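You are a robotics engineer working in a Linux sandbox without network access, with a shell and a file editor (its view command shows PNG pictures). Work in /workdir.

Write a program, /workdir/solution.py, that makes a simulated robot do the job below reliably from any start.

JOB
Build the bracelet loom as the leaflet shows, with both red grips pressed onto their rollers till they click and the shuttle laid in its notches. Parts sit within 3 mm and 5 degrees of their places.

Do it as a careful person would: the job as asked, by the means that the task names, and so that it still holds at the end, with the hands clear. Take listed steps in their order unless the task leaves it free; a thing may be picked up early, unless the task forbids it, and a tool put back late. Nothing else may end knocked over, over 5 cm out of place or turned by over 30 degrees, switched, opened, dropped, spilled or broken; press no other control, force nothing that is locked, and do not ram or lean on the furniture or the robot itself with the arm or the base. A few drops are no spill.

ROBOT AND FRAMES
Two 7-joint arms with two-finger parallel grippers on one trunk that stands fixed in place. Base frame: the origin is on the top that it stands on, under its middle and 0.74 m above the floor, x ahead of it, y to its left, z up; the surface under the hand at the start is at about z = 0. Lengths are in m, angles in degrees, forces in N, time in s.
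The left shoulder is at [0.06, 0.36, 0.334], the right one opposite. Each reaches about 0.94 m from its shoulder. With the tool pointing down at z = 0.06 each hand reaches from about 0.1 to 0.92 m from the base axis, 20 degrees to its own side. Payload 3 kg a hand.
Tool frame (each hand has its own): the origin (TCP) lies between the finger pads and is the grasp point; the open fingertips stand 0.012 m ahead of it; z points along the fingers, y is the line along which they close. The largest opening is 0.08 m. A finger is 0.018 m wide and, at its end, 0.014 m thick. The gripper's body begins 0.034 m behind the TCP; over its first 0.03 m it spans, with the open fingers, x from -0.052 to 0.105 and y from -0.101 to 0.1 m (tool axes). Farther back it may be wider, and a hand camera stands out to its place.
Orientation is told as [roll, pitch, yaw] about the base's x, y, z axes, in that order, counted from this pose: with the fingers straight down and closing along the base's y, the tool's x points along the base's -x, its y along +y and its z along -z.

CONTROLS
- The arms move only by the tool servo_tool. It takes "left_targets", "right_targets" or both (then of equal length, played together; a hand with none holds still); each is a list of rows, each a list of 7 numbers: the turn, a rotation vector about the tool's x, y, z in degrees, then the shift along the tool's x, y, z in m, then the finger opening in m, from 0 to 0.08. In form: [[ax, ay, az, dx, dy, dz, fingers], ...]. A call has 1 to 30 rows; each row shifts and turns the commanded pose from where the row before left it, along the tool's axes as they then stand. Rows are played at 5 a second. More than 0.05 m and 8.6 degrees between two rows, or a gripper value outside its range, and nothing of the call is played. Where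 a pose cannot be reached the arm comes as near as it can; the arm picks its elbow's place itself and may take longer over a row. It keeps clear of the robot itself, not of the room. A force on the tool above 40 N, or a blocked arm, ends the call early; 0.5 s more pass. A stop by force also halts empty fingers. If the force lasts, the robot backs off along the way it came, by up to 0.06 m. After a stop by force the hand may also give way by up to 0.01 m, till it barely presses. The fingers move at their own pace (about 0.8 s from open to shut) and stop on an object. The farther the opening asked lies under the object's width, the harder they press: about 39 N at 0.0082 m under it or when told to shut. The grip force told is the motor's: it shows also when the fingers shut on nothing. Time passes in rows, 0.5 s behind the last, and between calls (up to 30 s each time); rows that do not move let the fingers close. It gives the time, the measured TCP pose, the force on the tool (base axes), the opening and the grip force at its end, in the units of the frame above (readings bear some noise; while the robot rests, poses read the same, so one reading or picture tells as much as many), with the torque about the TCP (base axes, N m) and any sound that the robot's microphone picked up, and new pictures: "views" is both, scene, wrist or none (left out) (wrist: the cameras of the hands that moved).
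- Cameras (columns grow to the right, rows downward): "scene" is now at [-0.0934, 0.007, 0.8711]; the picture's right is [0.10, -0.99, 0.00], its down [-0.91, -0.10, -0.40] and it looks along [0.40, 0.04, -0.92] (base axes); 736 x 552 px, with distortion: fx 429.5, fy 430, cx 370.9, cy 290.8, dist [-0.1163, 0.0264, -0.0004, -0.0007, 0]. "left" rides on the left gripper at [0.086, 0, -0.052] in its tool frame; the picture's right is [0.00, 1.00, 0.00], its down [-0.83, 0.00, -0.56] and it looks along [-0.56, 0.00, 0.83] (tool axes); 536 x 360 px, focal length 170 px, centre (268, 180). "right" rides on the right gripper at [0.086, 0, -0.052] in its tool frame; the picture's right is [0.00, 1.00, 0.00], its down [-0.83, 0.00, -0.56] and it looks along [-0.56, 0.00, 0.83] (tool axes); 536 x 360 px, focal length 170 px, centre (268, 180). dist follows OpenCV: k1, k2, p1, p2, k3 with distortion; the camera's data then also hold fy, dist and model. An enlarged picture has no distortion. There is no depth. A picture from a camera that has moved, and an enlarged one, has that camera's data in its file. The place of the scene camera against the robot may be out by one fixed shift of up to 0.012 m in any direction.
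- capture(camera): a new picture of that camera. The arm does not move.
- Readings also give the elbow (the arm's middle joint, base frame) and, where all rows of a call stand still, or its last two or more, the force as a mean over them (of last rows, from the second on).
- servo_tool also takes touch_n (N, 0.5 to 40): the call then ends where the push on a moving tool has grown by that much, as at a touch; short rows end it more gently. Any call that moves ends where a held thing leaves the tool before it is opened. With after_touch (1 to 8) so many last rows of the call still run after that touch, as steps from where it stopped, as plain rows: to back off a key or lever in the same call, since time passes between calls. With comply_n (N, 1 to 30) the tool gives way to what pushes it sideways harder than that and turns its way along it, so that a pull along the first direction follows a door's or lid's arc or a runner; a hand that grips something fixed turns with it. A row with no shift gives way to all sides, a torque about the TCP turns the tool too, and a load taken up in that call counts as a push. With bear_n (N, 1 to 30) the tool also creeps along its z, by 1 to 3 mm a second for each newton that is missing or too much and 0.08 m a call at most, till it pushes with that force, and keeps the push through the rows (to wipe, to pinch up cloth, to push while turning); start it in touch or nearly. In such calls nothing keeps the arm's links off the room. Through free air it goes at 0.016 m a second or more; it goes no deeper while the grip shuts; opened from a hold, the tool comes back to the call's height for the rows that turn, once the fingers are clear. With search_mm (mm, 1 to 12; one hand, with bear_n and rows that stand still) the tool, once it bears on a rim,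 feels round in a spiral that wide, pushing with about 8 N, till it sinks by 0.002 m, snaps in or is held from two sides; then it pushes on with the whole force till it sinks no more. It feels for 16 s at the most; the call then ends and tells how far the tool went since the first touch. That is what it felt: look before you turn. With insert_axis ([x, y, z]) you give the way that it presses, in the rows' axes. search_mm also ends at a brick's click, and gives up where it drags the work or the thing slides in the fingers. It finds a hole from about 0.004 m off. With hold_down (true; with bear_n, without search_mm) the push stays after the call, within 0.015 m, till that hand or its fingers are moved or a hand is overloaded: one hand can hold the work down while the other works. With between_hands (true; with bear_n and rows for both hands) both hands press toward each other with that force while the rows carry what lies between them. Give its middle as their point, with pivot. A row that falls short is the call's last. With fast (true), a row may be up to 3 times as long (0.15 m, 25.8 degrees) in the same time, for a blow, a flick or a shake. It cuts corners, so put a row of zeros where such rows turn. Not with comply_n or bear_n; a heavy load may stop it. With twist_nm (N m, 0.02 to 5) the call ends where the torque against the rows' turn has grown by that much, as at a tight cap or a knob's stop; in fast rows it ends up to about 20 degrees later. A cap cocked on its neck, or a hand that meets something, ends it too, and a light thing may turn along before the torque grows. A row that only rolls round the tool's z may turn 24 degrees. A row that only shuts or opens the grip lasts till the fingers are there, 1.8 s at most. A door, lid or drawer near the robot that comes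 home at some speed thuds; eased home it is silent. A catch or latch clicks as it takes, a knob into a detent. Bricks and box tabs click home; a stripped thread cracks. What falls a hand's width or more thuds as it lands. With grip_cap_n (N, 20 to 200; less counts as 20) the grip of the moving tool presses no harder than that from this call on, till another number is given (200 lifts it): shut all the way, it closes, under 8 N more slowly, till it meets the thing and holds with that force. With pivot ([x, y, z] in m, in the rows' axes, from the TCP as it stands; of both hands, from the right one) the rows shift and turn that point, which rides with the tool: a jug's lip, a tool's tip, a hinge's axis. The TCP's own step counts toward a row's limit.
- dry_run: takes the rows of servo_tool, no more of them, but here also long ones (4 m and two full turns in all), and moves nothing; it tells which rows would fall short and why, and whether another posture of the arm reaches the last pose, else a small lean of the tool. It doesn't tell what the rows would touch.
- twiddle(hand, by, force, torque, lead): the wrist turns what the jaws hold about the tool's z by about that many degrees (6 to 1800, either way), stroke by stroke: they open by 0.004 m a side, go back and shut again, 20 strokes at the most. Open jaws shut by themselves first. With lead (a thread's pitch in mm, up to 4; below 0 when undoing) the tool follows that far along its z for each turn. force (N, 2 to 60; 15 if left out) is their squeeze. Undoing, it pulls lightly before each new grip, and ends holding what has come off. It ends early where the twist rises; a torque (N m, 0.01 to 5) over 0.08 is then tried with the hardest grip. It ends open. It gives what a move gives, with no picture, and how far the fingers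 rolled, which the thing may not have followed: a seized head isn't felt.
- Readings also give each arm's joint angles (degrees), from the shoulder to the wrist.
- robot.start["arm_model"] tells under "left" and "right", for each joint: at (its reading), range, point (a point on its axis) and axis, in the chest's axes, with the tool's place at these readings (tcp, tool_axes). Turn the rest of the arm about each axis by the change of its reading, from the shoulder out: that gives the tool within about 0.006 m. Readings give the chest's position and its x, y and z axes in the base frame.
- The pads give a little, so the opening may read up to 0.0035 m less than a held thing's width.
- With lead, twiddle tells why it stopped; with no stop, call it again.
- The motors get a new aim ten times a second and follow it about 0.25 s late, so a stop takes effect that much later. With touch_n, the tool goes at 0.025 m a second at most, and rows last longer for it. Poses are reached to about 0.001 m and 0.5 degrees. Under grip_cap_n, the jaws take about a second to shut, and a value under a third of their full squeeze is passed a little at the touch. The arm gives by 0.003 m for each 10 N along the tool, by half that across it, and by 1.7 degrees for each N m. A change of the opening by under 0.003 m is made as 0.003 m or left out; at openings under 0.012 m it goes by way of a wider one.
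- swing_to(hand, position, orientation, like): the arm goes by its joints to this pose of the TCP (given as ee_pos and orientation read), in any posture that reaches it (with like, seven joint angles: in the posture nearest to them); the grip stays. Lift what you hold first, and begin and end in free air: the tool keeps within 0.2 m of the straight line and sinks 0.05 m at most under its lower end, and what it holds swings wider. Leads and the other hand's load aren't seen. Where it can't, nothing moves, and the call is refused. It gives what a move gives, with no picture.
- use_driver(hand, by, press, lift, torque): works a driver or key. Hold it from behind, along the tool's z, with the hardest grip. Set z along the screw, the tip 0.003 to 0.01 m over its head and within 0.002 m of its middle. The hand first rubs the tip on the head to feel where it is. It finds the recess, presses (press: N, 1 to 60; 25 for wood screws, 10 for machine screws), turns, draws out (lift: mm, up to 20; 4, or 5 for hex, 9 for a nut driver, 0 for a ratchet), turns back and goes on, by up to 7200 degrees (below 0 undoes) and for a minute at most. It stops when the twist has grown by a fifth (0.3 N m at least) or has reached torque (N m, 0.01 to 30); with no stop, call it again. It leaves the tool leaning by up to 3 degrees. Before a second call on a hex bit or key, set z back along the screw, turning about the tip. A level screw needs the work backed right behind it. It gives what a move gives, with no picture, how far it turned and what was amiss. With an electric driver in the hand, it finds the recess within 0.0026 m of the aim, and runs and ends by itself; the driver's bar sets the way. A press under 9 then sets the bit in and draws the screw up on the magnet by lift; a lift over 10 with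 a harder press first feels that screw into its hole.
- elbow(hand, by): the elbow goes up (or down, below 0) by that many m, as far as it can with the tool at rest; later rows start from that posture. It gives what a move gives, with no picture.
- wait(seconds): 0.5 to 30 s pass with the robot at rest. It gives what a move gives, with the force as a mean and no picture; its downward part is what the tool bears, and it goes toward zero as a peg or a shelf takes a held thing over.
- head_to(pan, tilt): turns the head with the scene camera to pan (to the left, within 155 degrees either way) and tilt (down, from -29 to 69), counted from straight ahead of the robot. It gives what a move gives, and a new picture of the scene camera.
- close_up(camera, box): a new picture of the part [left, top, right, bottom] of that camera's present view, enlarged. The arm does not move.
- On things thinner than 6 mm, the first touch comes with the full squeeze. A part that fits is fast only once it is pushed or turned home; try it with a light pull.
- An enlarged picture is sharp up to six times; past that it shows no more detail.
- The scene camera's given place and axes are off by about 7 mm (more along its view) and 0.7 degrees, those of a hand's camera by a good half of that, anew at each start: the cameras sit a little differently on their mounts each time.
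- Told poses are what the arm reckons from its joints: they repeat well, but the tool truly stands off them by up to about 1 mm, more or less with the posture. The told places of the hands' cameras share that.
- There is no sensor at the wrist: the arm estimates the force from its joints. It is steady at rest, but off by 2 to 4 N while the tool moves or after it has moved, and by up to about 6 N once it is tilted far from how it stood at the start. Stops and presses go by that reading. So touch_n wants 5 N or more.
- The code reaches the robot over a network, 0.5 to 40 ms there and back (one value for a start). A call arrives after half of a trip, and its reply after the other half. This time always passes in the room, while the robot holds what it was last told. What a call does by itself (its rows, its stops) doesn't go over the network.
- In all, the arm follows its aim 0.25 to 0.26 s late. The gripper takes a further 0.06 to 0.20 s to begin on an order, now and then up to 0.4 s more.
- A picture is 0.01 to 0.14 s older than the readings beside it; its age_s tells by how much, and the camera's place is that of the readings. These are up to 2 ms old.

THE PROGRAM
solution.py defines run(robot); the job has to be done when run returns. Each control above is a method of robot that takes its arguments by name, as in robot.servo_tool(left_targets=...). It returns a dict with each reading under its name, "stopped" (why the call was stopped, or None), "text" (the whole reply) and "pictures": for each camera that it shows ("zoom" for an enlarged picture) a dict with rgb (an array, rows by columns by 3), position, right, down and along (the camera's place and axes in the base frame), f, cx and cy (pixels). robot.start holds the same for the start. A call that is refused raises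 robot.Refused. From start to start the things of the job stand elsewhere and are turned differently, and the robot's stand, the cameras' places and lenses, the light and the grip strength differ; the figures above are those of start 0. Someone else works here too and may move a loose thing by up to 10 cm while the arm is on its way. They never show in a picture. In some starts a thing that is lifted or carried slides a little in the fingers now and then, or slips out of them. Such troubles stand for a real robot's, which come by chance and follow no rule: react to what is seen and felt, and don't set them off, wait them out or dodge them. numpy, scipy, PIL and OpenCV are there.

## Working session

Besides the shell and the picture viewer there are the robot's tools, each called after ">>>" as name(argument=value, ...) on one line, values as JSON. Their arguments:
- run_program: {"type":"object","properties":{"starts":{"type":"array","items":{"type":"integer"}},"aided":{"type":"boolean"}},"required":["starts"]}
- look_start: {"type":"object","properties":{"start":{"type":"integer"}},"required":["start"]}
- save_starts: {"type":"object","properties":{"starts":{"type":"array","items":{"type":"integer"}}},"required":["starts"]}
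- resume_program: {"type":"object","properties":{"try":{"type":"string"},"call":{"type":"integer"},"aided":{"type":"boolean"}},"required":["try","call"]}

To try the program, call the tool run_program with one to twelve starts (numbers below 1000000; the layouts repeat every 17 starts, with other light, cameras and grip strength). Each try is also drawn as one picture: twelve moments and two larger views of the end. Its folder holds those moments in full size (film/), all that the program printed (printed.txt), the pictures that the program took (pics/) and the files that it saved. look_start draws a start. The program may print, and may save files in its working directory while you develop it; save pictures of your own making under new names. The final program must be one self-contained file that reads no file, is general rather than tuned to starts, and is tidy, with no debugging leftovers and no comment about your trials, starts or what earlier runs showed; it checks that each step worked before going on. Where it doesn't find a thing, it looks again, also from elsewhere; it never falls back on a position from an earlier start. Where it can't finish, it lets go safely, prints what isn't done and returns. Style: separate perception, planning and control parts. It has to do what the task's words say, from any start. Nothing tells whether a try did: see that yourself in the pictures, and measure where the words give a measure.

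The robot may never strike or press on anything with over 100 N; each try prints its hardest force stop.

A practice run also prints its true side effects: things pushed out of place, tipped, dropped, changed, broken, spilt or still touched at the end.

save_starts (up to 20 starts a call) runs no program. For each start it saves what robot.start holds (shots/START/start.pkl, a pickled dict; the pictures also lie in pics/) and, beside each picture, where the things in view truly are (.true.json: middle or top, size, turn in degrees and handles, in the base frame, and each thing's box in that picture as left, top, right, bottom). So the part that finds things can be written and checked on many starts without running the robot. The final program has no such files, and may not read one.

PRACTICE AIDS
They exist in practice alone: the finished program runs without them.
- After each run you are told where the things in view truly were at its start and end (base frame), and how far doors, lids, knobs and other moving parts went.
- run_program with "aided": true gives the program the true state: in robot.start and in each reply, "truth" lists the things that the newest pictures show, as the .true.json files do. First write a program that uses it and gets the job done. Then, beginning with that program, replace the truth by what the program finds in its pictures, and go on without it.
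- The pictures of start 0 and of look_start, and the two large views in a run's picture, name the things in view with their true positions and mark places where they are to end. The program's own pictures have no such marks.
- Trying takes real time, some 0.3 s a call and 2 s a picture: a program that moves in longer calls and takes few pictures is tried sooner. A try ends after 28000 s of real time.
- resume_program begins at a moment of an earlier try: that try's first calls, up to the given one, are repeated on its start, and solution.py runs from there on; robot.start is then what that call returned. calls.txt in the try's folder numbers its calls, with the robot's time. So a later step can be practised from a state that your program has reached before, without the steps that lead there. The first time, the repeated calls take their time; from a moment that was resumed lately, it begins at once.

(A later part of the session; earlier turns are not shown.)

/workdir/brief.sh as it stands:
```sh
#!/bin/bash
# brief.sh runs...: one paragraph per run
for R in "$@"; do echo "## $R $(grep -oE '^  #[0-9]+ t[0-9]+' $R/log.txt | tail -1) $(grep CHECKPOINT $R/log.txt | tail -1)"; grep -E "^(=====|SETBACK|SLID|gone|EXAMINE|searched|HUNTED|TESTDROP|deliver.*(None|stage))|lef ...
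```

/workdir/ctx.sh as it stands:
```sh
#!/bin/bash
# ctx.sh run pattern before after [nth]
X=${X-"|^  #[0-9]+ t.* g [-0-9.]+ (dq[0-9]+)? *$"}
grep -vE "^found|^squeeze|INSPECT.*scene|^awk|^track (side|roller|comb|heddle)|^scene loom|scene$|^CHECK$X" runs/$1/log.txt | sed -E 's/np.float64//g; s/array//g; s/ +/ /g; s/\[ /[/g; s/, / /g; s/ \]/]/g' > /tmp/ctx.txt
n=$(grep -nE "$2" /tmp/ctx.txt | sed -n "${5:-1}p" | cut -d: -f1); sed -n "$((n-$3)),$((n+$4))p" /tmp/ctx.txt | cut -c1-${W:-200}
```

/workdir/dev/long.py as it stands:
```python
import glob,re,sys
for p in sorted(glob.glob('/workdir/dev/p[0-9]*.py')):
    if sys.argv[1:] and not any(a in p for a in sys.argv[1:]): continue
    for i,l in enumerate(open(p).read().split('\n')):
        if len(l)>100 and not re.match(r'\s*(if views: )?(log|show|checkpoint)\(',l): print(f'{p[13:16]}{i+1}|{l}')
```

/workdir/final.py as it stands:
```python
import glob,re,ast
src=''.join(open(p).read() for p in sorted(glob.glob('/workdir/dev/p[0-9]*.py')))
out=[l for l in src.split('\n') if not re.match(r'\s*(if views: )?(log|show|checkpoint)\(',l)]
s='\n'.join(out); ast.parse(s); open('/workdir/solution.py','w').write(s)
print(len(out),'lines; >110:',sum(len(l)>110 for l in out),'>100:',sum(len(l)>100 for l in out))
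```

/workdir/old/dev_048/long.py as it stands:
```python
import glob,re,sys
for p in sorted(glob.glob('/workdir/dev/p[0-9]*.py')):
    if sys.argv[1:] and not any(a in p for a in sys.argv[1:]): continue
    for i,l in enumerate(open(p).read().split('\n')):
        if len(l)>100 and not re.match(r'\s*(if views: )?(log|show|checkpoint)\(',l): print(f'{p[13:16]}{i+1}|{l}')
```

```bash
cd /workdir; W=100 ./brief.sh runs/049_*; for s in 141 146 149 152; do echo == $s; sed -n '/===== TILT/,$p' runs/049_start$s/log.txt | grep -E "track shuttle|felt|searched|INSPECT shuttle|CENTRE|deliver|SETBACK" | cut -c1-170 | tail -12; done
```

```text
## runs/049_start141   #261 t364 CHECKPOINT 247 cpu 59
front side L 0.1;back side L 0.2;TILT 90 11.250611403229508;HUNTED shuttle 4 0.82 [-0.4 -0.4 -0.4] z0.01 tilt135;shuttle L 7.7 lean 3;
## runs/049_start146   #260 t360 CHECKPOINT 246 cpu 57
front side L 0.3;back side R 0.6;TILT 45 11.451282889892425;HUNTED shuttle 4 0.82 [-0.2 0.1 -0. ] z0.01 tilt135;shuttle R 7.1 lean 2;
## runs/049_start149   #274 t387 CHECKPOINT 260 cpu 63
HUNTED grip 2 0.69 [-0.1 -0.3 0.5] z0.011 tilt0;back side R 0.5;front side L 0.7;TILT 45 13.953896602080018;HUNTED shuttle 4 0.8 [ 0.5 0.6 -1.2] z0.01 tilt135;shuttle R 6.5 lean 3;! L hand was stopped: out of reach ;
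## runs/049_start152   #243 t332 CHECKPOINT 229 cpu 52
back side L 0.6;front side L 0.6;TILT 45 10.290867200255253;HUNTED shuttle 2 0.83 [ 0.4 -0.2 -0.1] z0.01 tilt135;shuttle R 6.5;
== 141
track shuttle (0.78, array([ 0.71, -0.08, -0.61,  0.01,  0.62, -0.09])) (0.83, array([ 0.16,  0.32, -0.44,  2.13,  1.61, -0.16])) (0.82, array([ 0.17,  0.32, -0.44,  2.2 
track shuttle (0.87, array([ 2.27, -0.04, -0.2 ,  0.  ,  0.18,  0.08]))
track shuttle (0.82, array([-0.31, -0.35,  0.19, -0.05, -0.62,  0.17])) (0.81, array([-0.17, -0.5 , -0.38, -2.3 , -0.33,  0.1 ])) (0.81, array([-0.17, -0.5 , -0.38, -2.3 
deliver shuttle left (5.6, 'lean', 45, '')
track shuttle (0.85, array([-0.12, -0.56, -0.1 ,  0.02,  0.05,  0.1 ]))
track shuttle (0.88, array([-0.73, -0.45, -0.48,  0.06,  0.2 , -0.02]))
track shuttle (0.86, array([-0.81, -0.55, -0.23,  0.04,  0.09, -0.02]))
felt 1.02 [ 0.27 -0.89 -0.55  0.07 -0.17  0.1 ]
track shuttle (0.87, array([ 0.1 ,  0.21,  1.08, -1.49,  0.01,  0.05]))
INSPECT shuttle ['left', 'right'] 0.87 [ 0.1   0.21  1.08 -1.49  0.01  0.05]
track shuttle (0.86, array([-0.08,  0.44,  0.96, -1.38,  0.34,  0.15]))
INSPECT shuttle ['left', 'left', 'right', 'right'] 0.86 [-0.08  0.44  0.96 -1.38  0.34  0.15]
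== 146
track shuttle (0.87, array([ 0.5 ,  0.93,  0.34,  0.07, -0.28, -0.31]))
track shuttle (0.72, array([-0.65, -0.32,  0.88, -0.03, -0.51,  0.06])) (0.81, array([-0.58, -0.53,  0.4 , -4.25, -0.58,  0.05])) (0.81, array([-0.58, -0.54,  0.4 , -4.26
track shuttle (0.74, array([-0.88,  0.49,  0.52,  0.06, -0.5 , -0.  ])) (0.79, array([-0.25,  0.72, -1.16,  4.18,  0.33,  0.14])) (0.79, array([-0.26,  0.72, -1.16,  4.17
deliver shuttle right (4.8, 'lean', 45, '')
track shuttle (0.82, array([-0.55,  0.3 , -0.88, -0.03,  0.53, -0.32])) (0.82, array([-0.61,  0.32, -0.87, -0.4 ,  0.55, -0.37])) (0.82, array([-0.61,  0.32, -0.88, -0.39
track shuttle (0.83, array([-0.53,  0.61, -0.79, -0.  ,  0.33, -0.12])) (0.84, array([-0.54,  0.72, -0.99,  1.35,  0.55, -0.07])) (0.84, array([-0.54,  0.71, -0.99,  1.33
track shuttle (0.81, array([-0.82,  0.75, -0.75, -0.01,  0.5 ,  0.06])) (0.78, array([-0.9 ,  0.75, -0.81, -0.98,  0.71,  0.05])) (0.78, array([-0.91,  0.75, -0.82, -0.96
felt 1.66 [-0.02  0.98 -1.37  0.03 -0.03 -0.04]
track shuttle (0.9, array([-0.01,  0.41,  1.19, -0.55, -0.18,  0.02]))
INSPECT shuttle ['right', 'left'] 0.9 [-0.01  0.41  1.19 -0.55 -0.18  0.02]
track shuttle (0.87, array([ 0.42,  0.3 ,  0.81,  1.2 ,  0.34, -0.08]))
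INSPECT shuttle ['left', 'left', 'right', 'right'] 0.87 [ 0.42  0.3   0.81  1.2   0.34 -0.08]
== 149
deliver shuttle right (4.9, 'lean', 45, '')
SETBACK the left hand was stopped: out of reach 
track shuttle (0.85, array([-0.23,  0.17,  0.01,  0.03, -0.07,  0.15])) (0.83, array([-0.04,  0.26, -0.42,  1.91,  0.18,  0.24])) (0.56, array([ 9.33, -0.32, -2.22, -0.73
deliver shuttle right (7.9, 'lean', 45, '')
track shuttle (0.8, array([-0.89,  0.02,  0.36, -0.02, -0.01,  0.25])) (0.78, array([-1.14, -0.03,  0.44, -0.68, -0.  ,  0.25])) (0.78, array([-1.16, -0.03,  0.44, -0.68,
track shuttle (0.81, array([-0.69,  0.03, -0.06,  0.01,  0.32,  0.18])) (0.76, array([-1.12,  0.15, -0.  ,  1.81,  0.6 ,  0.28])) (0.61, array([ 5.99,  0.24, -0.09,  1.08
track shuttle (0.82, array([-0.49,  0.1 , -0.08,  0.  ,  0.15,  0.22])) (0.83, array([-0.66,  0.14, -0.07,  0.78,  0.32,  0.25])) (0.83, array([-0.63,  0.13, -0.08,  0.76
felt 0.91 [-0.08  0.66 -0.63 -0.28 -0.2   0.15]
track shuttle (0.84, array([-0.42,  0.35,  1.17,  1.06, -0.09, -0.45])) (0.83, array([-0.39,  0.34,  1.2 ,  1.7 , -0.06, -0.47])) (0.83, array([-0.4 ,  0.34,  1.2 ,  1.66
INSPECT shuttle ['right', 'left'] 0.84 [-0.42  0.35  1.17  1.06 -0.09 -0.45]
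track shuttle (0.89, array([-0.43,  0.15,  1.14, -2.1 , -0.1 , -0.38]))
INSPECT shuttle ['left', 'left', 'right', 'right'] 0.89 [-0.43  0.15  1.14 -2.1  -0.1  -0.38]
== 152
track shuttle (0.66, array([ 0.29,  0.1 ,  0.41,  0.  , -0.14, -0.  ])) (0.74, array([-0.91, -0.73,  0.36, -2.02, -2.3 , -0.02])) (0.75, array([-0.38, -0.67, -0.14, -2.58
track shuttle (0.81, array([ 0.21, -0.25,  0.87, -0.05, -0.75, -0.1 ])) (0.82, array([ 0.49, -0.39,  0.04, -2.44, -0.47, -0.2 ])) (0.83, array([ 0.49, -0.39,  0.05, -2.43
track shuttle (0.82, array([ 0.04, -0.22,  0.76, -0.05, -0.63,  0.05])) (0.84, array([ 0.61, -0.45, -0.66, -3.18, -0.02, -0.04])) (0.84, array([ 0.61, -0.45, -0.66, -3.18
deliver shuttle right (5.1, 'lean', 45, '')
track shuttle (0.84, array([ 0.38, -0.12, -0.5 ,  0.04,  0.24,  0.19])) (0.83, array([ 0.4 , -0.09, -0.49,  0.4 ,  0.26,  0.24])) (0.83, array([ 0.39, -0.09, -0.49,  0.39
track shuttle (0.86, array([-0.02, -0.42, -0.32, -0.02,  0.16, -0.06]))
track shuttle (0.87, array([ 0.08, -0.28, -0.49, -0.  ,  0.08, -0.2 ]))
felt 1.41 [-0.28 -0.84 -1.15  0.22  0.03  0.1 ]
track shuttle (0.9, array([ 0.3 ,  0.51,  1.33,  0.64,  0.07, -0.33]))
INSPECT shuttle ['right', 'left'] 0.9 [ 0.3   0.51  1.33  0.64  0.07 -0.33]
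track shuttle (0.85, array([ 0.28,  0.52,  0.83, -0.88,  0.11, -0.04]))
INSPECT shuttle ['left', 'left', 'right', 'right'] 0.85 [ 0.28  0.52  0.83 -0.88  0.11 -0.04]
```

```bash
cd /workdir; X="" W=220 ./ctx.sh 049_start149 "out of reach" 5 4; X="" W=220 ./ctx.sh 048_start146 "out of reach" 5 3; X="" W=220 ./ctx.sh 048_start148 "out of reach" 5 3; sed -n 15,215p dev/p4_control.py
```

```text
 #228 t321.6 swing_to right 0 [0.2607 0.1033 0.1383] [6.4 -0.3 172.5] F [0.1 -0.2 -0.2] M [0.16 0.01 -0.19] g 0.0193 dq1 
 #229 t323.7 swing_to right 0 [0.4231 0.0532 0.1471] [45.2 0.1 145.2] F [-0.1 -0.4 2.2] M [0.12 -0.13 -0.11] g 0.0193 dq0 
 #230 t325.1 swing_to left 0 [0.3795 0.3556 0.4184] [11.2 1.2 -24.0] F [-0.3 -1.8 -0.1] M [0.29 -0.09 -0.1] g 0.08 dq0 
 #231 t327.1 swing_to left 0 [0.302 0.195 0.4058] [21.3 -19.3 -18.8] F [-0.5 -0.4 0.5] M [0.1 -0.03 -0.06] g 0.08 dq0 
 #232 swing_to REFUSED swing_to was refused: it found no way there; nothing moved
 #233 t328.7 servo_tool left 12 [0.3128 0.1287 0.3538] [19.1 -31.1 -17.2] F [0.5 -0.9 1.6] M [0.14 0.11 0.03] g 0.08 {'left hand out of reach approached as far as the arm can': 'row 5 (row 5: the arm would meet the other
SETBACK the left hand was stopped: out of reach 
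 #235 t330.8 servo_tool right 1 {'touch_n': 14} [0.4231 0.0527 0.1598] [45.1 0.1 145.2] F [0.3 0.2 1.1] M [0.02 -0.18 -0.22] g 0.0193 
 #236 view 83 right
track shuttle (0.85 ([-0.23 0.17 0.01 0.03 -0.07 0.15])) (0.83 ([-0.04 0.26 -0.42 1.91 0.18 0.24])) (0.56 ([9.33 -0.32 -2.22 -0.73 -3.5  0.47]))
 #348 t498.5 servo_tool right 2 [0.419 -0.4363 0.414] [0.0 0.0 33.1] F [1.1 -0.6 -0.1] M [-0.01 0.1 0.13] g 0.0795 
 #349 t500.9 swing_to left 0 [0.3568 -0.132 0.1471] [-38.4 13.3 -159.7] F [-1.4 0.4 0.0] M [-0.06 -0.03 -0.04] g 0.0323 dq1 
 #350 t503.5 swing_to left 0 [0.2403 -0.1929 0.1314] [-0.2 -45.1 128.7] F [-0.3 -0.5 -1.1] M [0.05 -0.05 -0.16] g 0.0323 dq1 
 #351 t505.3 swing_to right 0 [0.2473 -0.2797 0.4593] [-0.5 -2.2 16.9] F [2.3 -1.6 -2.0] M [0.17 0.18 0.12] g 0.0795 dq0 
 #352 swing_to REFUSED swing_to was refused: it found no way there; nothing moved
 #353 t506.2 servo_tool right 9 [0.2348 -0.2614 0.4562] [-0.6 -2.5 15.1] F [1.0 -0.4 -1.4] M [0.07 -0.08 0.18] g 0.0795 {'right hand out of reach approached as far as the arm can': 'row 2 (row 2: the arm would meet the o
SETBACK the right hand was stopped: out of reach 
 #355 t509.4 servo_tool left 1 {'touch_n': 14} [0.2408 -0.1929 0.16] [0.1 -45.2 128.5] F [-1.0 -0.7 -2.5] M [0.19 -0.03 -0.27] g 0.0323 
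 #356 view 124 left
===== right grip left 4.6 lean 0
 #310 t457.3 servo_tool left 2 [0.418 0.4365 0.4134] [-0.2 0.1 -33.0] F [-0.2 0.5 -0.4] M [-0.3 0.06 -0.02] g 0.0555 
 #311 t458.2 servo_tool left 2 [0.418 0.4365 0.4134] [-0.2 0.1 -33.0] F [-0.3 0.4 -0.5] M [-0.29 0.05 -0.02] g 0.0555 
 #312 t462.4 swing_to left 0 [0.3281 0.1384 0.3376] [-29.9 -12.3 164.8] F [-0.7 -0.3 0.7] M [-0.12 -0.01 -0.03] g 0.0555 dq3 
 #313 swing_to REFUSED swing_to was refused: it found no way there; nothing moved
 #314 t470.4 servo_tool left 24 [0.1923 0.0699 0.0839] [0.5 -1.9 47.1] F [0.4 1.8 0.9] M [-0.33 0.06 0.08] g 0.0555 {'left hand out of reach approached as far as the arm can': "row 24 (row 24: the arm would meet the robo
 #316 view 110 left
confirm grip 0.89 [0.83 -0.25 0. 0. 0. 0.34]
 #317 t472.9 servo_tool left 4 [0.1921 0.0704 0.0492] [0.6 -2.0 47.7] F [-0.3 0.7 0.6] M [-0.15 -0.02 0.02] g 0.0555 
HEAD_TURNS = ((0, 65), (15, 60), (-15, 60))


class Rig:
    """The robot's controls in terms of poses, with its latest readings."""

    def __init__(self, robot):
        self.robot, self.reading = robot, robot.start
        self.aims = {hand: self.tool(hand) for hand in HANDS}
        self.clicks = 0
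        self.finger_aims = {hand: min(WIDEST, self.opening(hand)) for hand in HANDS}

    def tool(self, hand):
        rotation = Rotation.from_euler("xyz", self.reading[f"{hand}_orientation"], degrees=True)
        return make_pose(rotation.as_matrix(), self.reading[f"{hand}_ee_pos"]) @ FINGERS_DOWN

    def joints(self, hand):
        return np.array(self.reading[f"{hand}_joint angles"])

    def opening(self, hand):
        return self.reading[f"{hand}_finger_gap"]

    def force(self, hand):
        return np.array(self.reading[f"{hand}_force"])

    def downward(self, hand):
        """Straight down, in a tool's axes."""
        return (-self.aims[hand][2, :3]).tolist()

    def state(self):
        return RobotState(*({hand: read(hand) for hand in HANDS}
                            for read in (self.joints, self.tool, self.opening)))

    def _call(self, control, **arguments):
        try:
            reply = getattr(self.robot, control)(**arguments)
        except self.robot.Refused as refusal:
            raise Setback(f"{control} was refused: {refusal}") from refusal
        if "left_ee_pos" in reply:
            self.reading = reply
        self.clicks += any(word in str(reply.get("heard")) for word in ("snap", "click"))
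        return reply

    def picture(self, camera, window=None):
        if window is None:
            return self._call("capture", camera=camera)["pictures"][camera]
        return self._call("close_up", camera=camera, box=window)["pictures"]["zoom"]

    def turn_head(self, pan, tilt):
        return self._call("head_to", pan=pan, tilt=tilt)["pictures"]["scene"]

    def rest(self):
        self._call("wait", seconds=0.5)

    def _rows(self, hand, poses):
        twists = [to_twist(inverse(a) @ b) for a, b in zip([self.aims[hand], *poses], poses)]
        return [np.r_[np.degrees(twist[3:]), twist[:3], self.finger_aims[hand]].tolist()
                for twist in twists]

    def _steps(self, hand, poses, stride):
        steps = []
        for start, end in itertools.pairwise([self.aims[hand], *poses]):
            distance, angle = separation(start, end)
            count = 1 + int(max(distance / stride, angle / 7))
            steps += [between(start, end, (k + 1) / count) for k in range(count)]
        return steps

    def play(self, hand, *poses, stride=STRIDE, **options):
        """Moves a tool in straight lines through poses; returns why it stopped early, if it did."""
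        steps = self._steps(hand, poses, stride)
        for first in range(0, len(steps), 30):
            rows = {f"{hand}_targets": self._rows(hand, steps[first:first + 30])}
            stopped = self._call("servo_tool", **rows, **options)["stopped"]
            strayed = separation(self.tool(hand), steps[first:first + 30][-1])[0] > 0.012
            if stopped or strayed or "bear_n" in options:
                self.aims[hand] = self.tool(hand)
            else:
                self.aims[hand] = steps[first:first + 30][-1]
            if stopped or strayed and "bear_n" not in options:
                return stopped or "out of reach"
        return None

    def move_by(self, hand, offset, **options):
        """Shifts a tool in a straight line; returns why it stopped early, if it did."""
        return self.play(hand, moved(self.aims[hand], offset), **options)

    def nudge(self, offsets, count=1):
        """Shifts both tools at once in a number of rows and lets them come to rest."""
        rows = {}
        for hand, offset in offsets.items():
            shares = ramp(np.arange(1, count + 3), 0, count)
            steps = [moved(self.aims[hand], offset * share) for share in shares]
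            rows[f"{hand}_targets"], self.aims[hand] = self._rows(hand, steps), steps[-1]
        stopped = self._call("servo_tool", **rows)["stopped"]
        if stopped:
            self.aims = self.state().tools
        return stopped

    def glide(self, hand, *poses, **options):
        """Moves through free air."""
        stopped = self.play(hand, *poses, **options)
        if stopped:
            raise Snag(f"the {hand} hand was stopped: {stopped}")

    def settle(self, hand, pose):
        """Brings a tool to rest at a pose in free air, as exactly as the joints allow."""
        self.glide(hand, pose, pose, pose)
        for _ in range(2):
            distance, angle = separation(self.tool(hand), pose)
            if distance < 1.0 * MM and angle < 0.6:
                break
            self.aims[hand] = between(self.aims[hand], self.tool(hand), 0.6)
            self.glide(hand, pose, pose)

    def fingers(self, hand, opening):
        """Opens or shuts the fingers and waits until they stand still."""
        if opening == self.finger_aims[hand]:
            return
        self.finger_aims[hand] = opening
        for _ in range(3):
            before = self.opening(hand)
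            self.play(hand, self.aims[hand], self.aims[hand])
            if min(abs(self.opening(hand) - width) for width in (before, opening)) < 0.5 * MM:
                return

    def swing(self, hand, joints):
        """Turns the joints evenly to a posture; if that is refused, leads the tool the same way."""
        tool = tool_at(hand, joints)
        angles = Rotation.from_matrix((tool @ FINGERS_DOWN)[:3, :3]).as_euler("xyz", degrees=True)
        try:
            reply = self._call("swing_to", hand=hand, position=tool[:3, 3].tolist(),
                               orientation=angles.tolist(), like=joints.tolist())
        except Setback:
            count = int(np.abs(joints - self.joints(hand)).max() / 6) + 3
            way = np.linspace(self.joints(hand), joints, count)[1:]
            self.glide(hand, *(tool_at(hand, step) for step in way))
            return
        self.aims[hand] = self.tool(hand) if reply["stopped"] else tool
        if reply["stopped"]:
            raise Snag(f"the {hand} arm was stopped: {reply['stopped']}")


class Arms:
    """Moves the arms about without touching anything."""

    def __init__(self, rig, world):
        self.rig, self.world = rig, world

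    def room(self, hand, other_joints, *without):
        """The room of an arm while the other one, with what it holds, is in a posture."""
        world, other = self.world, OTHER[hand]
        things = [(body.shape, body.pose({other: tool_at(other, other_joints)}))
                  for body in world.bodies(world.held(hand), *without)]
        return Room(hand, things, other_joints, self.rig.opening(other))

    def rooms(self, *without):
        """The room of each arm while the other one is parked."""
        return rooms_among(self.world.solids(*without), self.world.snags)

    def _way(self, hand, start, goal, others, effort):
        """Postures that lead to a goal, given where the other arm is and where it will be."""
        opening, part = self.rig.opening(hand), self.world.held(hand)
        if np.abs(start - goal).max() < (8 if goal is PARKED else 0.5):
            return []
        load = [(part.shape, self.world.in_hand(hand))] if part else []
        room, planned = (self.room(hand, joints) for joints in others)
        if room.arm_gap(goal, opening, load) < min(planned.arm_gap(goal, opening, load), 7 * MM):
            return None
        return room.path(start, goal, opening, load, effort)

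    def _swings(self, goals):
        """Swings that bring the arms to their goals one by one; or None.

        Either arm may go first, and the other one may be raised to let it pass.
        """
        orders = list(itertools.permutations(goals.items()))
        orders += [((second[0], RAISED), first, second) for first, second in orders]
        for effort, order in itertools.product((1, 2, 3), orders):
            joints, swings = dict(self.rig.state().joints), []
            for hand, goal in order:
                others = joints[OTHER[hand]], goals[OTHER[hand]]
                way = self._way(hand, joints[hand], goal, others, effort)
                if way is None:
                    break
                joints[hand] = goal
                swings += [(hand, stop) for stop in way]
            else:
                return swings
        return None

    def _try_travel(self, goals):
        """Swings toward the goals; False if an arm is out of its planned posture at a stopover."""
        swings = self._swings(goals)
        if swings is None and any(joints is not PARKED for joints in goals.values()):
            self.park()
            swings = self._swings(goals)
        if swings is None:
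            raise Snag("the arms have no clear way")
        for hand, joints in swings:
            self.rig.swing(hand, joints)
            if joints is not goals[hand] and np.abs(self.rig.joints(hand) - joints).max() > 10:
```

```bash
cd /workdir; python final.py; python dev/lint.py; python dev/long.py; wc solution.py; cp solution.py old/clean_050.py; grep -n "#" solution.py | grep -v "=====" | cut -c1-130; grep -n -i "open(\|truth\|pickle\|log(\|show(\|print(" solution.py; sed -n 1,40p solution.py
```

```text
3085 lines; >110: 0 >100: 0
used once: ['run']
fit long 31
__init__ unused {'self'}
expected unused {'self'}
scan long 34
path long 31
undefined: set()
  3084  17309 147566 solution.py
22:# Geometry
193:# Models: the kit, the loom that the leaflet shows, and the robot
201:# The cuts in a side's upper edge, in millimetres: middle, width and height of the floor.
251:    # The bore's rim tells the two ends apart, so its edge counts threefold.
364:# The shuttle's width is given as it is when squeezed, so that the fingers open little at its seat.
447:# The controller keeps either gripper out of a berth round each arm's stand.
450:# Balls that fill the arm's links: the joint that carries one, its place there and its radius.
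461:# The controller gives the other arm a wider berth than its size calls for.
525:# Perception
528:# A colour is a stroke in the plane of log(red/green) and log(blue/green), counted from the
529:# table's colour: its two ends and its width.
540:# How far a pose may be off before a fit: along its own x, y, z in mm, then round them in degrees.
548:# How far from its expected place an edge is looked for, round by round.
736:        # A flat face that is seen at a grazing angle mirrors the room and has no colour of its own.
1313:# Planning
1316:# The posture in which an arm is out of the way and out of the scene camera's view of the table,
1317:# and a higher one in which it lets the other arm pass underneath.
1320:# The height over its work from which a hand comes down, and its gap to a thing it is to push.
1322:# The clearance beyond which more is no gain, and those that gripper and arm keep when they swing.
1324:# Plans are compared by a cost that is about 1 for an easy move.
1326:# Where both arms have the most room, and how far to the side a part may be put down.
1329:# The costs of sliding the loom, by the length of the slide.
1331:# In a handover: the gap between the hands, the spare opening, and the stroke of either hand.
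2077:# Control
2080:# The length of a row in free air, and how near to its seat a part has to sink.
2082:# Forces in newtons: what counts as a touch, and the most that a grip is pressed with.
2084:# Agreements between a model and the pictures.
2086:# Where to look for what is not found: places on the table, and pans and tilts of the head.
2587:        # Should the part stay where it is, the next stroke must not be the same.
2768:            # A grip that clicked before it was lost from sight and found again cannot click twice.
2819:# The job
2822:# How many steps in a row may bring the loom no further, and how often it may be slid.
2824:# How far the loom may stand from where it is planned to stand.
3012:        # A held part gets a second try before it is carried up and away for a look round.
3072:            except Exception as setback:  # Whatever has gone wrong, the hands must get clear.
528:# A colour is a stroke in the plane of log(red/green) and log(blue/green), counted from the
566:    logs = np.log(rgb.astype(np.float32) + 4)
3062:        print("Not done:", "; ".join(undone) or "the finished loom could not be checked")
3070:                    print("The loom is built.")
3073:                print(f"Setback: {setback}")
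"""Builds the bracelet loom with two arms.

The file has six parts: geometry, the models of the kit and the robot, perception, planning,
control, and the job itself. Lengths are in metres, angles in degrees unless a name says
otherwise, and poses are 4 x 4 matrices.
"""
import contextlib
import functools
import itertools
import math
from dataclasses import dataclass, field, replace

import cv2
import numpy as np
from scipy.ndimage import gaussian_filter1d
from scipy.sparse.csgraph import dijkstra
from scipy.spatial import ConvexHull
from scipy.spatial.distance import cdist
from scipy.spatial.transform import Rotation

# ======================================================================================
# Geometry
# ======================================================================================

MM = 0.001
UP, LEVEL = np.array([0.0, 0.0, 1.0]), np.array([1.0, 1.0, 0.0])
IDENTITY = np.eye(4)
CROSS_PRODUCTS = [np.cross(np.eye(3), axis) for axis in np.eye(3)]


def shift(x=0.0, y=0.0, z=0.0):
    pose = IDENTITY.copy()
    pose[:3, 3] = x, y, z
    return pose


def turn(axis, degrees):
    i, j = {"x": (1, 2), "y": (2, 0), "z": (0, 1)}[axis]
    cos, sin = math.cos(math.radians(degrees)), math.sin(math.radians(degrees))
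    pose = IDENTITY.copy()
```

>>> run_program(starts=[153,154,155,156,157,158,159,160,161,162])

```text
start 153: the program ran to its end; ended at 989 s after 659 calls; force stops 0; side effects: none; picture: runs/050_start153/film.png
truly, at the start (base frame, m): loom base middle [0.225, 0.032, 0.011], turned 176.0 degrees; loom side middle [0.39, 0.31, 0.04], turned -69.0 degrees; warp roller middle [0.326, -0.307, 0.013], turned -105.0 degrees; warp comb middle [0.323, -0.193, 0.022], turned -78.0 degrees; loom side middle [0.451, 0.333, 0.04], turned -69.0 degrees; warp roller middle [0.369, -0.399, 0.013], turned -98.0 degrees; warp comb middle [0.372, -0.183, 0.022], turned -78.0 degrees; heddle middle [0.426, -0.171, 0.042], turned -78.0 degrees; shuttle middle [0.075, 0.21, 0.009], turned -38.0 degrees; roller grip middle [0.247, -0.089, 0.011], turned -89.0 degrees; roller grip middle [0.149, -0.112, 0.011], turned 160.0 degrees; parts rest middle [0.374, -0.182, 0.009], turned -78.0 degrees; parts rest middle [0.421, 0.321, 0.014], turned -69.0 degrees; leaflet middle [0.634, 0.05, 0.133], turned -90.0 degrees
truly, at the end (base frame, m): loom base middle [0.262, 0.048, 0.011], turned 177.0 degrees; loom side middle [0.264, 0.092, 0.044], turned 177.0 degrees; warp roller middle [0.367, 0.048, 0.057], turned 177.0 degrees; warp comb middle [0.327, 0.044, 0.074], turned -93.0 degrees; loom side middle [0.259, 0.002, 0.044], turned 177.0 degrees; warp roller middle [0.157, 0.06, 0.057], turned 177.0 degrees; warp comb middle [0.197, 0.051, 0.074], turned -93.0 degrees; heddle middle [0.28, 0.047, 0.066], turned -93.0 degrees; shuttle middle [0.237, 0.049, 0.074], turned -93.0 degrees; roller grip middle [0.37, 0.104, 0.057], turned -3.0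 degrees; roller grip middle [0.16, 0.116, 0.057], turned 177.0 degrees; parts rest middle [0.418, 0.32, 0.014], turned -68.0 degrees
Setback: the grip is not where it was
The loom is built.

start 154: the program ran to its end; ended at 1053 s after 698 calls; force stops 0; side effects: none; picture: runs/050_start154/film.png
truly, at the start (base frame, m): loom base middle [0.346, -0.077, 0.011], turned -94.0 degrees; loom side middle [0.421, 0.219, 0.04], turned -94.0 degrees; warp roller middle [0.302, -0.42, 0.013], turned -82.0 degrees; warp comb middle [0.342, -0.301, 0.022], turned -92.0 degrees; loom side middle [0.485, 0.215, 0.04], turned -94.0 degrees; warp roller middle [0.507, -0.443, 0.013], turned -97.0 degrees; warp comb middle [0.392, -0.303, 0.022], turned -92.0 degrees; heddle middle [0.447, -0.305, 0.042], turned -92.0 degrees; shuttle middle [0.206, 0.253, 0.009], turned 84.0 degrees; roller grip middle [0.42, -0.524, 0.011], turned -82.0 degrees; roller grip middle [0.223, -0.103, 0.011], turned 77.0 degrees; leaflet middle [0.614, -0.156, 0.133], turned -87.0 degrees; parts rest middle [0.395, -0.303, 0.009], turned -92.0 degrees; parts rest middle [0.453, 0.217, 0.014], turned -94.0 degrees
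truly, at the end (base frame, m): loom base middle [0.346, -0.077, 0.011], turned -94.0 degrees; loom side middle [0.301, -0.074, 0.044], turned -94.0 degrees; warp roller middle [0.332, -0.181, 0.057], turned -94.0 degrees; warp comb middle [0.341, -0.142, 0.074], turned -4.0 degrees; loom side middle [0.391, -0.08, 0.044], turned -94.0 degrees; warp roller middle [0.346, 0.028, 0.057], turned -94.0 degrees; warp comb middle [0.35, -0.012, 0.074], turned -4.0 degrees; heddle middle [0.347, -0.059, 0.066], turned 176.0 degrees; shuttle middle [0.344, -0.102, 0.074], turned -4.0 degrees; roller grip middle [0.289, 0.032, 0.057], turned -94.0 degrees; roller grip middle [0.275, -0.177, 0.057], turned -94.0 degrees; parts rest middle [0.395, -0.303, 0.009], turned -92.0 degrees
Setback: the left hand was stopped: stopped in row 5 (left hand): the held thing left the tool; the commanded pose is now the measured one
Setback: the left arm was stopped: stopped (left hand): the held thing left the tool; the commanded pose is now the measured one
Setback: the shuttle has slid in the fingers or its place has moved
Setback: the shuttle has slid in the fingers or its place has moved
The loom is built.

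start 155: the program ran to its end; ended at 745 s after 543 calls; force stops 0; side effects: none; picture: runs/050_start155/film.png
truly, at the start (base frame, m): loom base middle [0.31, 0.144, 0.011], turned 173.0 degrees; loom side middle [0.413, 0.439, 0.04], turned -100.0 degrees; warp roller middle [0.273, -0.238, 0.013], turned -91.0 degrees; warp comb middle [0.38, -0.12, 0.022], turned -99.0 degrees; loom side middle [0.477, 0.429, 0.04], turned -100.0 degrees; warp roller middle [0.411, -0.299, 0.013], turned -114.0 degrees; warp comb middle [0.43, -0.128, 0.022], turned -99.0 degrees; heddle middle [0.484, -0.137, 0.042], turned -99.0 degrees; shuttle middle [0.263, 0.34, 0.009], turned 38.0 degrees; roller grip middle [0.197, -0.045, 0.011], turned 17.0 degrees; roller grip middle [0.319, 0.018, 0.011], turned -21.0 degrees; leaflet middle [0.634, 0.15, 0.133], turned -90.0 degrees; parts rest middle [0.445, 0.434, 0.014], turned -100.0 degrees; parts rest middle [0.432, -0.128, 0.009], turned -99.0 degrees
truly, at the end (base frame, m): loom base middle [0.31, 0.144, 0.011], turned 173.0 degrees; loom side middle [0.304, 0.099, 0.044], turned -7.0 degrees; warp roller middle [0.413, 0.124, 0.057], turned -7.0 degrees; warp comb middle [0.374, 0.136, 0.074], turned -97.0 degrees; loom side middle [0.316, 0.189, 0.044], turned -7.0 degrees; warp roller middle [0.205, 0.15, 0.057], turned -7.0 degrees; warp comb middle [0.245, 0.152, 0.074], turned -97.0 degrees; heddle middle [0.292, 0.146, 0.066], turned -97.0 degrees; shuttle middle [0.335, 0.141, 0.074], turned 83.0 degrees; roller grip middle [0.198, 0.094, 0.057], turned 173.0 degrees; roller grip middle [0.406, 0.068, 0.057], turned 173.0 degrees; parts rest middle [0.444, 0.434, 0.014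], turned -99.0 degrees
The loom is built.

start 156: the program ran to its end; ended at 938 s after 646 calls; force stops 0; side effects: none; picture: runs/050_start156/film.png
truly, at the start (base frame, m): loom base middle [0.233, 0.06, 0.011], turned 76.0 degrees; loom side middle [0.418, 0.403, 0.04], turned -100.0 degrees; warp roller middle [0.413, -0.329, 0.013], turned -80.0 degrees; warp comb middle [0.322, -0.223, 0.022], turned -86.0 degrees; loom side middle [0.482, 0.392, 0.04], turned -100.0 degrees; warp roller middle [0.301, -0.42, 0.013], turned -70.0 degrees; warp comb middle [0.372, -0.219, 0.022], turned -86.0 degrees; heddle middle [0.427, -0.216, 0.042], turned -86.0 degrees; shuttle middle [0.243, 0.286, 0.009], turned 146.0 degrees; roller grip middle [0.414, -0.086, 0.011], turned 111.0 degrees; roller grip middle [0.341, -0.499, 0.011], turned -50.0 degrees; leaflet middle [0.634, 0.05, 0.133], turned -90.0 degrees; parts rest middle [0.375, -0.219, 0.009], turned -86.0 degrees; parts rest middle [0.45, 0.397, 0.014], turned -100.0 degrees
truly, at the end (base frame, m): loom base middle [0.233, 0.058, 0.011], turned 76.0 degrees; loom side middle [0.276, 0.047, 0.044], turned 76.0 degrees; warp roller middle [0.214, -0.045, 0.057], turned 76.0 degrees; warp comb middle [0.217, -0.004, 0.074], turned 166.0 degrees; loom side middle [0.19, 0.07, 0.044], turned 76.0 degrees; warp roller middle [0.265, 0.158, 0.057], turned 76.0 degrees; warp comb middle [0.249, 0.121, 0.074], turned -14.0 degrees; heddle middle [0.229, 0.041, 0.066], turned -14.0 degrees; shuttle middle [0.24, 0.082, 0.074], turned 166.0 degrees; roller grip middle [0.268, -0.059, 0.057], turned 76.0 degrees; roller grip middle [0.32, 0.144, 0.057], turned 76.0 degrees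; parts rest middle [0.45, 0.398, 0.014], turned -100.0 degrees
Setback: the grip is not where it was
Setback: the right hand was stopped: stopped in row 5 (right hand): the held thing left the tool; the commanded pose is now the measured one
Setback: the shuttle has slid in the fingers or its place has moved
The loom is built.

start 157: the program ran to its end; ended at 1031 s after 700 calls; force stops 0; side effects: none; picture: runs/050_start157/film.png
truly, at the start (base frame, m): loom base middle [0.212, -0.138, 0.011], turned -173.0 degrees; loom side middle [0.341, 0.204, 0.04], turned -90.0 degrees; warp roller middle [0.38, -0.419, 0.013], turned -95.0 degrees; warp comb middle [0.33, -0.312, 0.022], turned -96.0 degrees; loom side middle [0.406, 0.204, 0.04], turned -90.0 degrees; warp roller middle [0.31, -0.503, 0.013], turned -123.0 degrees; warp comb middle [0.379, -0.317, 0.022], turned -96.0 degrees; heddle middle [0.434, -0.324, 0.042], turned -96.0 degrees; shuttle middle [0.159, 0.071, 0.009], turned -119.0 degrees; roller grip middle [0.398, -0.086, 0.011], turned 97.0 degrees; roller grip middle [0.24, -0.291, 0.011], turned -142.0 degrees; leaflet middle [0.58, -0.026, 0.133], turned -89.0 degrees; parts rest middle [0.382, -0.318, 0.009], turned -96.0 degrees
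truly, at the end (base frame, m): loom base middle [0.244, -0.117, 0.011], turned -151.0 degrees; loom side middle [0.223, -0.077, 0.044], turned -151.0 degrees; warp roller middle [0.333, -0.06, 0.057], turned -151.0 degrees; warp comb middle [0.187, -0.148, 0.074], turned 119.0 degrees; loom side middle [0.266, -0.156, 0.044], turned -151.0 degrees; warp roller middle [0.149, -0.16, 0.057], turned -152.0 degrees; warp comb middle [0.302, -0.085, 0.074], turned -61.0 degrees; heddle middle [0.26, -0.108, 0.066], turned -61.0 degrees; shuttle middle [0.223, -0.129, 0.074], turned 119.0 degrees; roller grip middle [0.122, -0.111, 0.057], turned 28.0 degrees; roller grip middle [0.306, -0.01, 0.057], turned -151.0 degrees; parts rest middle [0.381, -0.318, 0.009], turned -97.0 degrees
Setback: the right hand was stopped: stopped in row 5 (right hand): the held thing left the tool; the commanded pose is now the measured one
The loom is built.

start 158: the program ran to its end; ended at 805 s after 569 calls; force stops 0; side effects: none; picture: runs/050_start158/film.png
truly, at the start (base frame, m): loom base middle [0.369, 0.035, 0.011], turned -78.0 degrees; loom side middle [0.41, 0.343, 0.04], turned -97.0 degrees; warp roller middle [0.421, -0.325, 0.013], turned -87.0 degrees; warp comb middle [0.368, -0.221, 0.022], turned -86.0 degrees; loom side middle [0.475, 0.335, 0.04], turned -97.0 degrees; warp roller middle [0.405, -0.421, 0.013], turned -86.0 degrees; warp comb middle [0.418, -0.218, 0.022], turned -86.0 degrees; heddle middle [0.472, -0.214, 0.042], turned -86.0 degrees; shuttle middle [0.189, 0.043, 0.009], turned 32.0 degrees; roller grip middle [0.167, -0.203, 0.011], turned -143.0 degrees; roller grip middle [0.212, -0.312, 0.011],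 turned -16.0 degrees; parts rest middle [0.42, -0.218, 0.009], turned -86.0 degrees; leaflet middle [0.626, 0.046, 0.133], turned -89.0 degrees; parts rest middle [0.443, 0.339, 0.014], turned -97.0 degrees
truly, at the end (base frame, m): loom base middle [0.369, 0.035, 0.011], turned -78.0 degrees; loom side middle [0.325, 0.027, 0.044], turned -78.0 degrees; warp roller middle [0.34, 0.137, 0.057], turned -78.0 degrees; warp comb middle [0.382, -0.028, 0.074], turned -168.0 degrees; loom side middle [0.413, 0.045, 0.044], turned -78.0 degrees; warp roller middle [0.383, -0.068, 0.057], turned -78.0 degrees; warp comb middle [0.356, 0.1, 0.074], turned 12.0 degrees; heddle middle [0.365, 0.053, 0.066], turned 12.0 degrees; shuttle middle [0.374, 0.012, 0.074], turned -168.0 degrees; roller grip middle [0.285, 0.126, 0.057], turned 102.0 degrees; roller grip middle [0.328, -0.08, 0.057], turned -78.0 degrees; parts rest middle [0.442, 0.339, 0.014], turned -97.0 degrees
The loom is built.

start 159: the program ran to its end; ended at 944 s after 637 calls; force stops 0; side effects: none; picture: runs/050_start159/film.png
truly, at the start (base frame, m): loom base middle [0.261, 0.014, 0.011], turned 10.0 degrees; loom side middle [0.365, 0.332, 0.04], turned -81.0 degrees; warp roller middle [0.39, -0.317, 0.013], turned -74.0 degrees; warp comb middle [0.349, -0.197, 0.022], turned -88.0 degrees; loom side middle [0.429, 0.342, 0.04], turned -81.0 degrees; warp roller middle [0.338, -0.409, 0.013], turned -66.0 degrees; warp comb middle [0.399, -0.195, 0.022], turned -88.0 degrees; heddle middle [0.454, -0.192, 0.042], turned -88.0 degrees; shuttle middle [0.165, 0.231, 0.009], turned -114.0 degrees; roller grip middle [0.171, -0.12, 0.011], turned 16.0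 degrees; roller grip middle [0.264, -0.195, 0.011], turned 121.0 degrees; leaflet middle [0.607, 0.112, 0.133], turned -95.0 degrees; parts rest middle [0.402, -0.195, 0.009], turned -88.0 degrees; parts rest middle [0.397, 0.337, 0.014], turned -81.0 degrees
truly, at the end (base frame, m): loom base middle [0.305, 0.01, 0.011], turned -12.0 degrees; loom side middle [0.296, -0.034, 0.044], turned 168.0 degrees; warp roller middle [0.204, 0.039, 0.057], turned 169.0 degrees; warp comb middle [0.242, 0.023, 0.074], turned -101.0 degrees; loom side middle [0.314, 0.054, 0.044], turned 168.0 degrees; warp roller middle [0.409, -0.004, 0.057], turned 169.0 degrees; warp comb middle [0.369, -0.003, 0.074], turned -102.0 degrees; heddle middle [0.323, 0.007, 0.066], turned -101.0 degrees; shuttle middle [0.28, 0.016, 0.074], turned 79.0 degrees; roller grip middle [0.42, 0.051, 0.057], turned -11.0 degrees; roller grip middle [0.215, 0.094, 0.057], turned -11.0 degrees; parts rest middle [0.396, 0.337, 0.014], turned -81.0 degrees
Setback: the grip has slid in the fingers or its place has moved
Setback: the shuttle has slid in the fingers or its place has moved
The loom is built.

start 160: the program ran to its end; ended at 1014 s after 679 calls; force stops 0; side effects: none; picture: runs/050_start160/film.png
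truly, at the start (base frame, m): loom base middle [0.296, 0.09, 0.011], turned -83.0 degrees; loom side middle [0.372, 0.388, 0.04], turned -70.0 degrees; warp roller middle [0.318, -0.333, 0.013], turned -96.0 degrees; warp comb middle [0.39, -0.209, 0.022], turned -113.0 degrees; loom side middle [0.433, 0.411, 0.04], turned -70.0 degrees; warp roller middle [0.368, -0.382, 0.013], turned -90.0 degrees; warp comb middle [0.436, -0.228, 0.022], turned -113.0 degrees; heddle middle [0.486, -0.25, 0.042], turned -113.0 degrees; shuttle middle [0.219, 0.328, 0.009], turned 178.0 degrees; roller grip middle [0.442, -0.029, 0.011], turned 6.0 degrees; roller grip middle [0.251, -0.469, 0.011], turned 146.0 degrees; parts rest middle [0.438, -0.229, 0.009], turned -113.0 degrees; leaflet middle [0.615, 0.062, 0.133], turned -88.0 degrees; parts rest middle [0.403, 0.4, 0.014], turned -70.0 degrees
truly, at the end (base frame, m): loom base middle [0.289, 0.084, 0.011], turned -82.0 degrees; loom side middle [0.334, 0.091, 0.044], turned 98.0 degrees; warp roller middle [0.31, -0.018, 0.057], turned 98.0 degrees; warp comb middle [0.28, 0.149, 0.074], turned -172.0 degrees; loom side middle [0.245, 0.079, 0.044], turned 98.0 degrees; warp roller middle [0.282, 0.19, 0.057], turned 98.0 degrees; warp comb middle [0.298, 0.02, 0.074], turned -172.0 degrees; heddle middle [0.293, 0.067, 0.066], turned -172.0 degrees; shuttle middle [0.286, 0.109, 0.074], turned 8.0 degrees; roller grip middle [0.338, 0.197, 0.057], turned -82.0 degrees; roller grip middle [0.366, -0.011, 0.057], turned -82.0 degrees; parts rest middle [0.402, 0.399, 0.014], turned -70.0 degrees
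Setback: the right hand was stopped: stopped in row 5 (right hand): the held thing left the tool; the commanded pose is now the measured one
Setback: the shuttle is not in its seat
The loom is built.

start 161: the program ran to its end; ended at 922 s after 612 calls; force stops 0; side effects: none; picture: runs/050_start161/film.png
truly, at the start (base frame, m): loom base middle [0.255, -0.031, 0.011], turned -62.0 degrees; loom side middle [0.385, 0.272, 0.04], turned -81.0 degrees; warp roller middle [0.413, -0.419, 0.013], turned -94.0 degrees; warp comb middle [0.33, -0.321, 0.022], turned -93.0 degrees; loom side middle [0.45, 0.282, 0.04], turned -81.0 degrees; warp roller middle [0.233, -0.409, 0.013], turned -102.0 degrees; warp comb middle [0.38, -0.323, 0.022], turned -93.0 degrees; heddle middle [0.435, -0.326, 0.042], turned -93.0 degrees; shuttle middle [0.246, 0.268, 0.009], turned -67.0 degrees; roller grip middle [0.44, -0.198, 0.011], turned 39.0 degrees; roller grip middle [0.382, -0.602, 0.011], turned 166.0 degrees; leaflet middle [0.611, -0.04, 0.133], turned -90.0 degrees; parts rest middle [0.382, -0.323, 0.009], turned -93.0 degrees; parts rest middle [0.418, 0.277, 0.014], turned -81.0 degrees
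truly, at the end (base frame, m): loom base middle [0.255, -0.031, 0.011], turned -62.0 degrees; loom side middle [0.215, -0.052, 0.044], turned 118.0 degrees; warp roller middle [0.311, -0.12, 0.057], turned 118.0 degrees; warp comb middle [0.286, -0.089, 0.074], turned -152.0 degrees; loom side middle [0.295, -0.01, 0.044], turned 118.0 degrees; warp roller middle [0.212, 0.065, 0.057], turned 118.0 degrees; warp comb middle [0.225, 0.026, 0.074], turned -152.0 degrees; heddle middle [0.264, -0.047, 0.066], turned -152.0 degrees; shuttle middle [0.242, -0.009, 0.074], turned 28.0 degrees; roller grip middle [0.262, 0.091, 0.057], turned 118.0 degrees; roller grip middle [0.361, -0.094, 0.057], turned -62.0 degrees; parts rest middle [0.382, -0.323, 0.009], turned -93.0 degrees; parts rest middle [0.417, 0.277, 0.014], turned -81.0 degrees
Setback: the grip is not where it was
The loom is built.

start 162: the program ran to its end; ended at 1042 s after 698 calls; force stops 0; side effects: none; picture: runs/050_start162/film.png
truly, at the start (base frame, m): loom base middle [0.21, -0.017, 0.011], turned 53.0 degrees; loom side middle [0.245, 0.312, 0.04], turned -87.0 degrees; warp roller middle [0.251, -0.38, 0.013], turned -89.0 degrees; warp comb middle [0.293, -0.26, 0.022], turned -72.0 degrees; loom side middle [0.31, 0.315, 0.04], turned -87.0 degrees; warp roller middle [0.439, -0.362, 0.013], turned -71.0 degrees; warp comb middle [0.341, -0.245, 0.022], turned -72.0 degrees; heddle middle [0.393, -0.228, 0.042], turned -72.0 degrees; shuttle middle [0.149, 0.237, 0.009], turned 76.0 degrees; roller grip middle [0.165, -0.301, 0.011], turned 163.0 degrees; roller grip middle [0.361, -0.499, 0.011], turned -10.0 degrees; leaflet middle [0.55, -0.037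, 0.133], turned -91.0 degrees; parts rest middle [0.343, -0.244, 0.009], turned -72.0 degrees
truly, at the end (base frame, m): loom base middle [0.244, -0.036, 0.011], turned 54.0 degrees; loom side middle [0.209, -0.01, 0.044], turned 54.0 degrees; warp roller middle [0.188, -0.124, 0.057], turned 54.0 degrees; warp comb middle [0.284, 0.016, 0.074], turned 144.0 degrees; loom side middle [0.281, -0.063, 0.044], turned 54.0 degrees; warp roller middle [0.312, 0.045, 0.057], turned 53.0 degrees; warp comb middle [0.206, -0.089, 0.074], turned -36.0 degrees; heddle middle [0.234, -0.051, 0.066], turned -36.0 degrees; shuttle middle [0.259, -0.016, 0.074], turned -36.0 degrees; roller grip middle [0.357, 0.011, 0.057], turned -127.0 degrees; roller grip middle [0.233, -0.158, 0.057], turned 53.0 degrees; parts rest middle [0.277, 0.314, 0.014], turned -87.0 degrees
Setback: the shuttle does not go in
Setback: the right arm was stopped: stopped (right hand): the held thing left the tool; the commanded pose is now the measured one
The loom is built.
```

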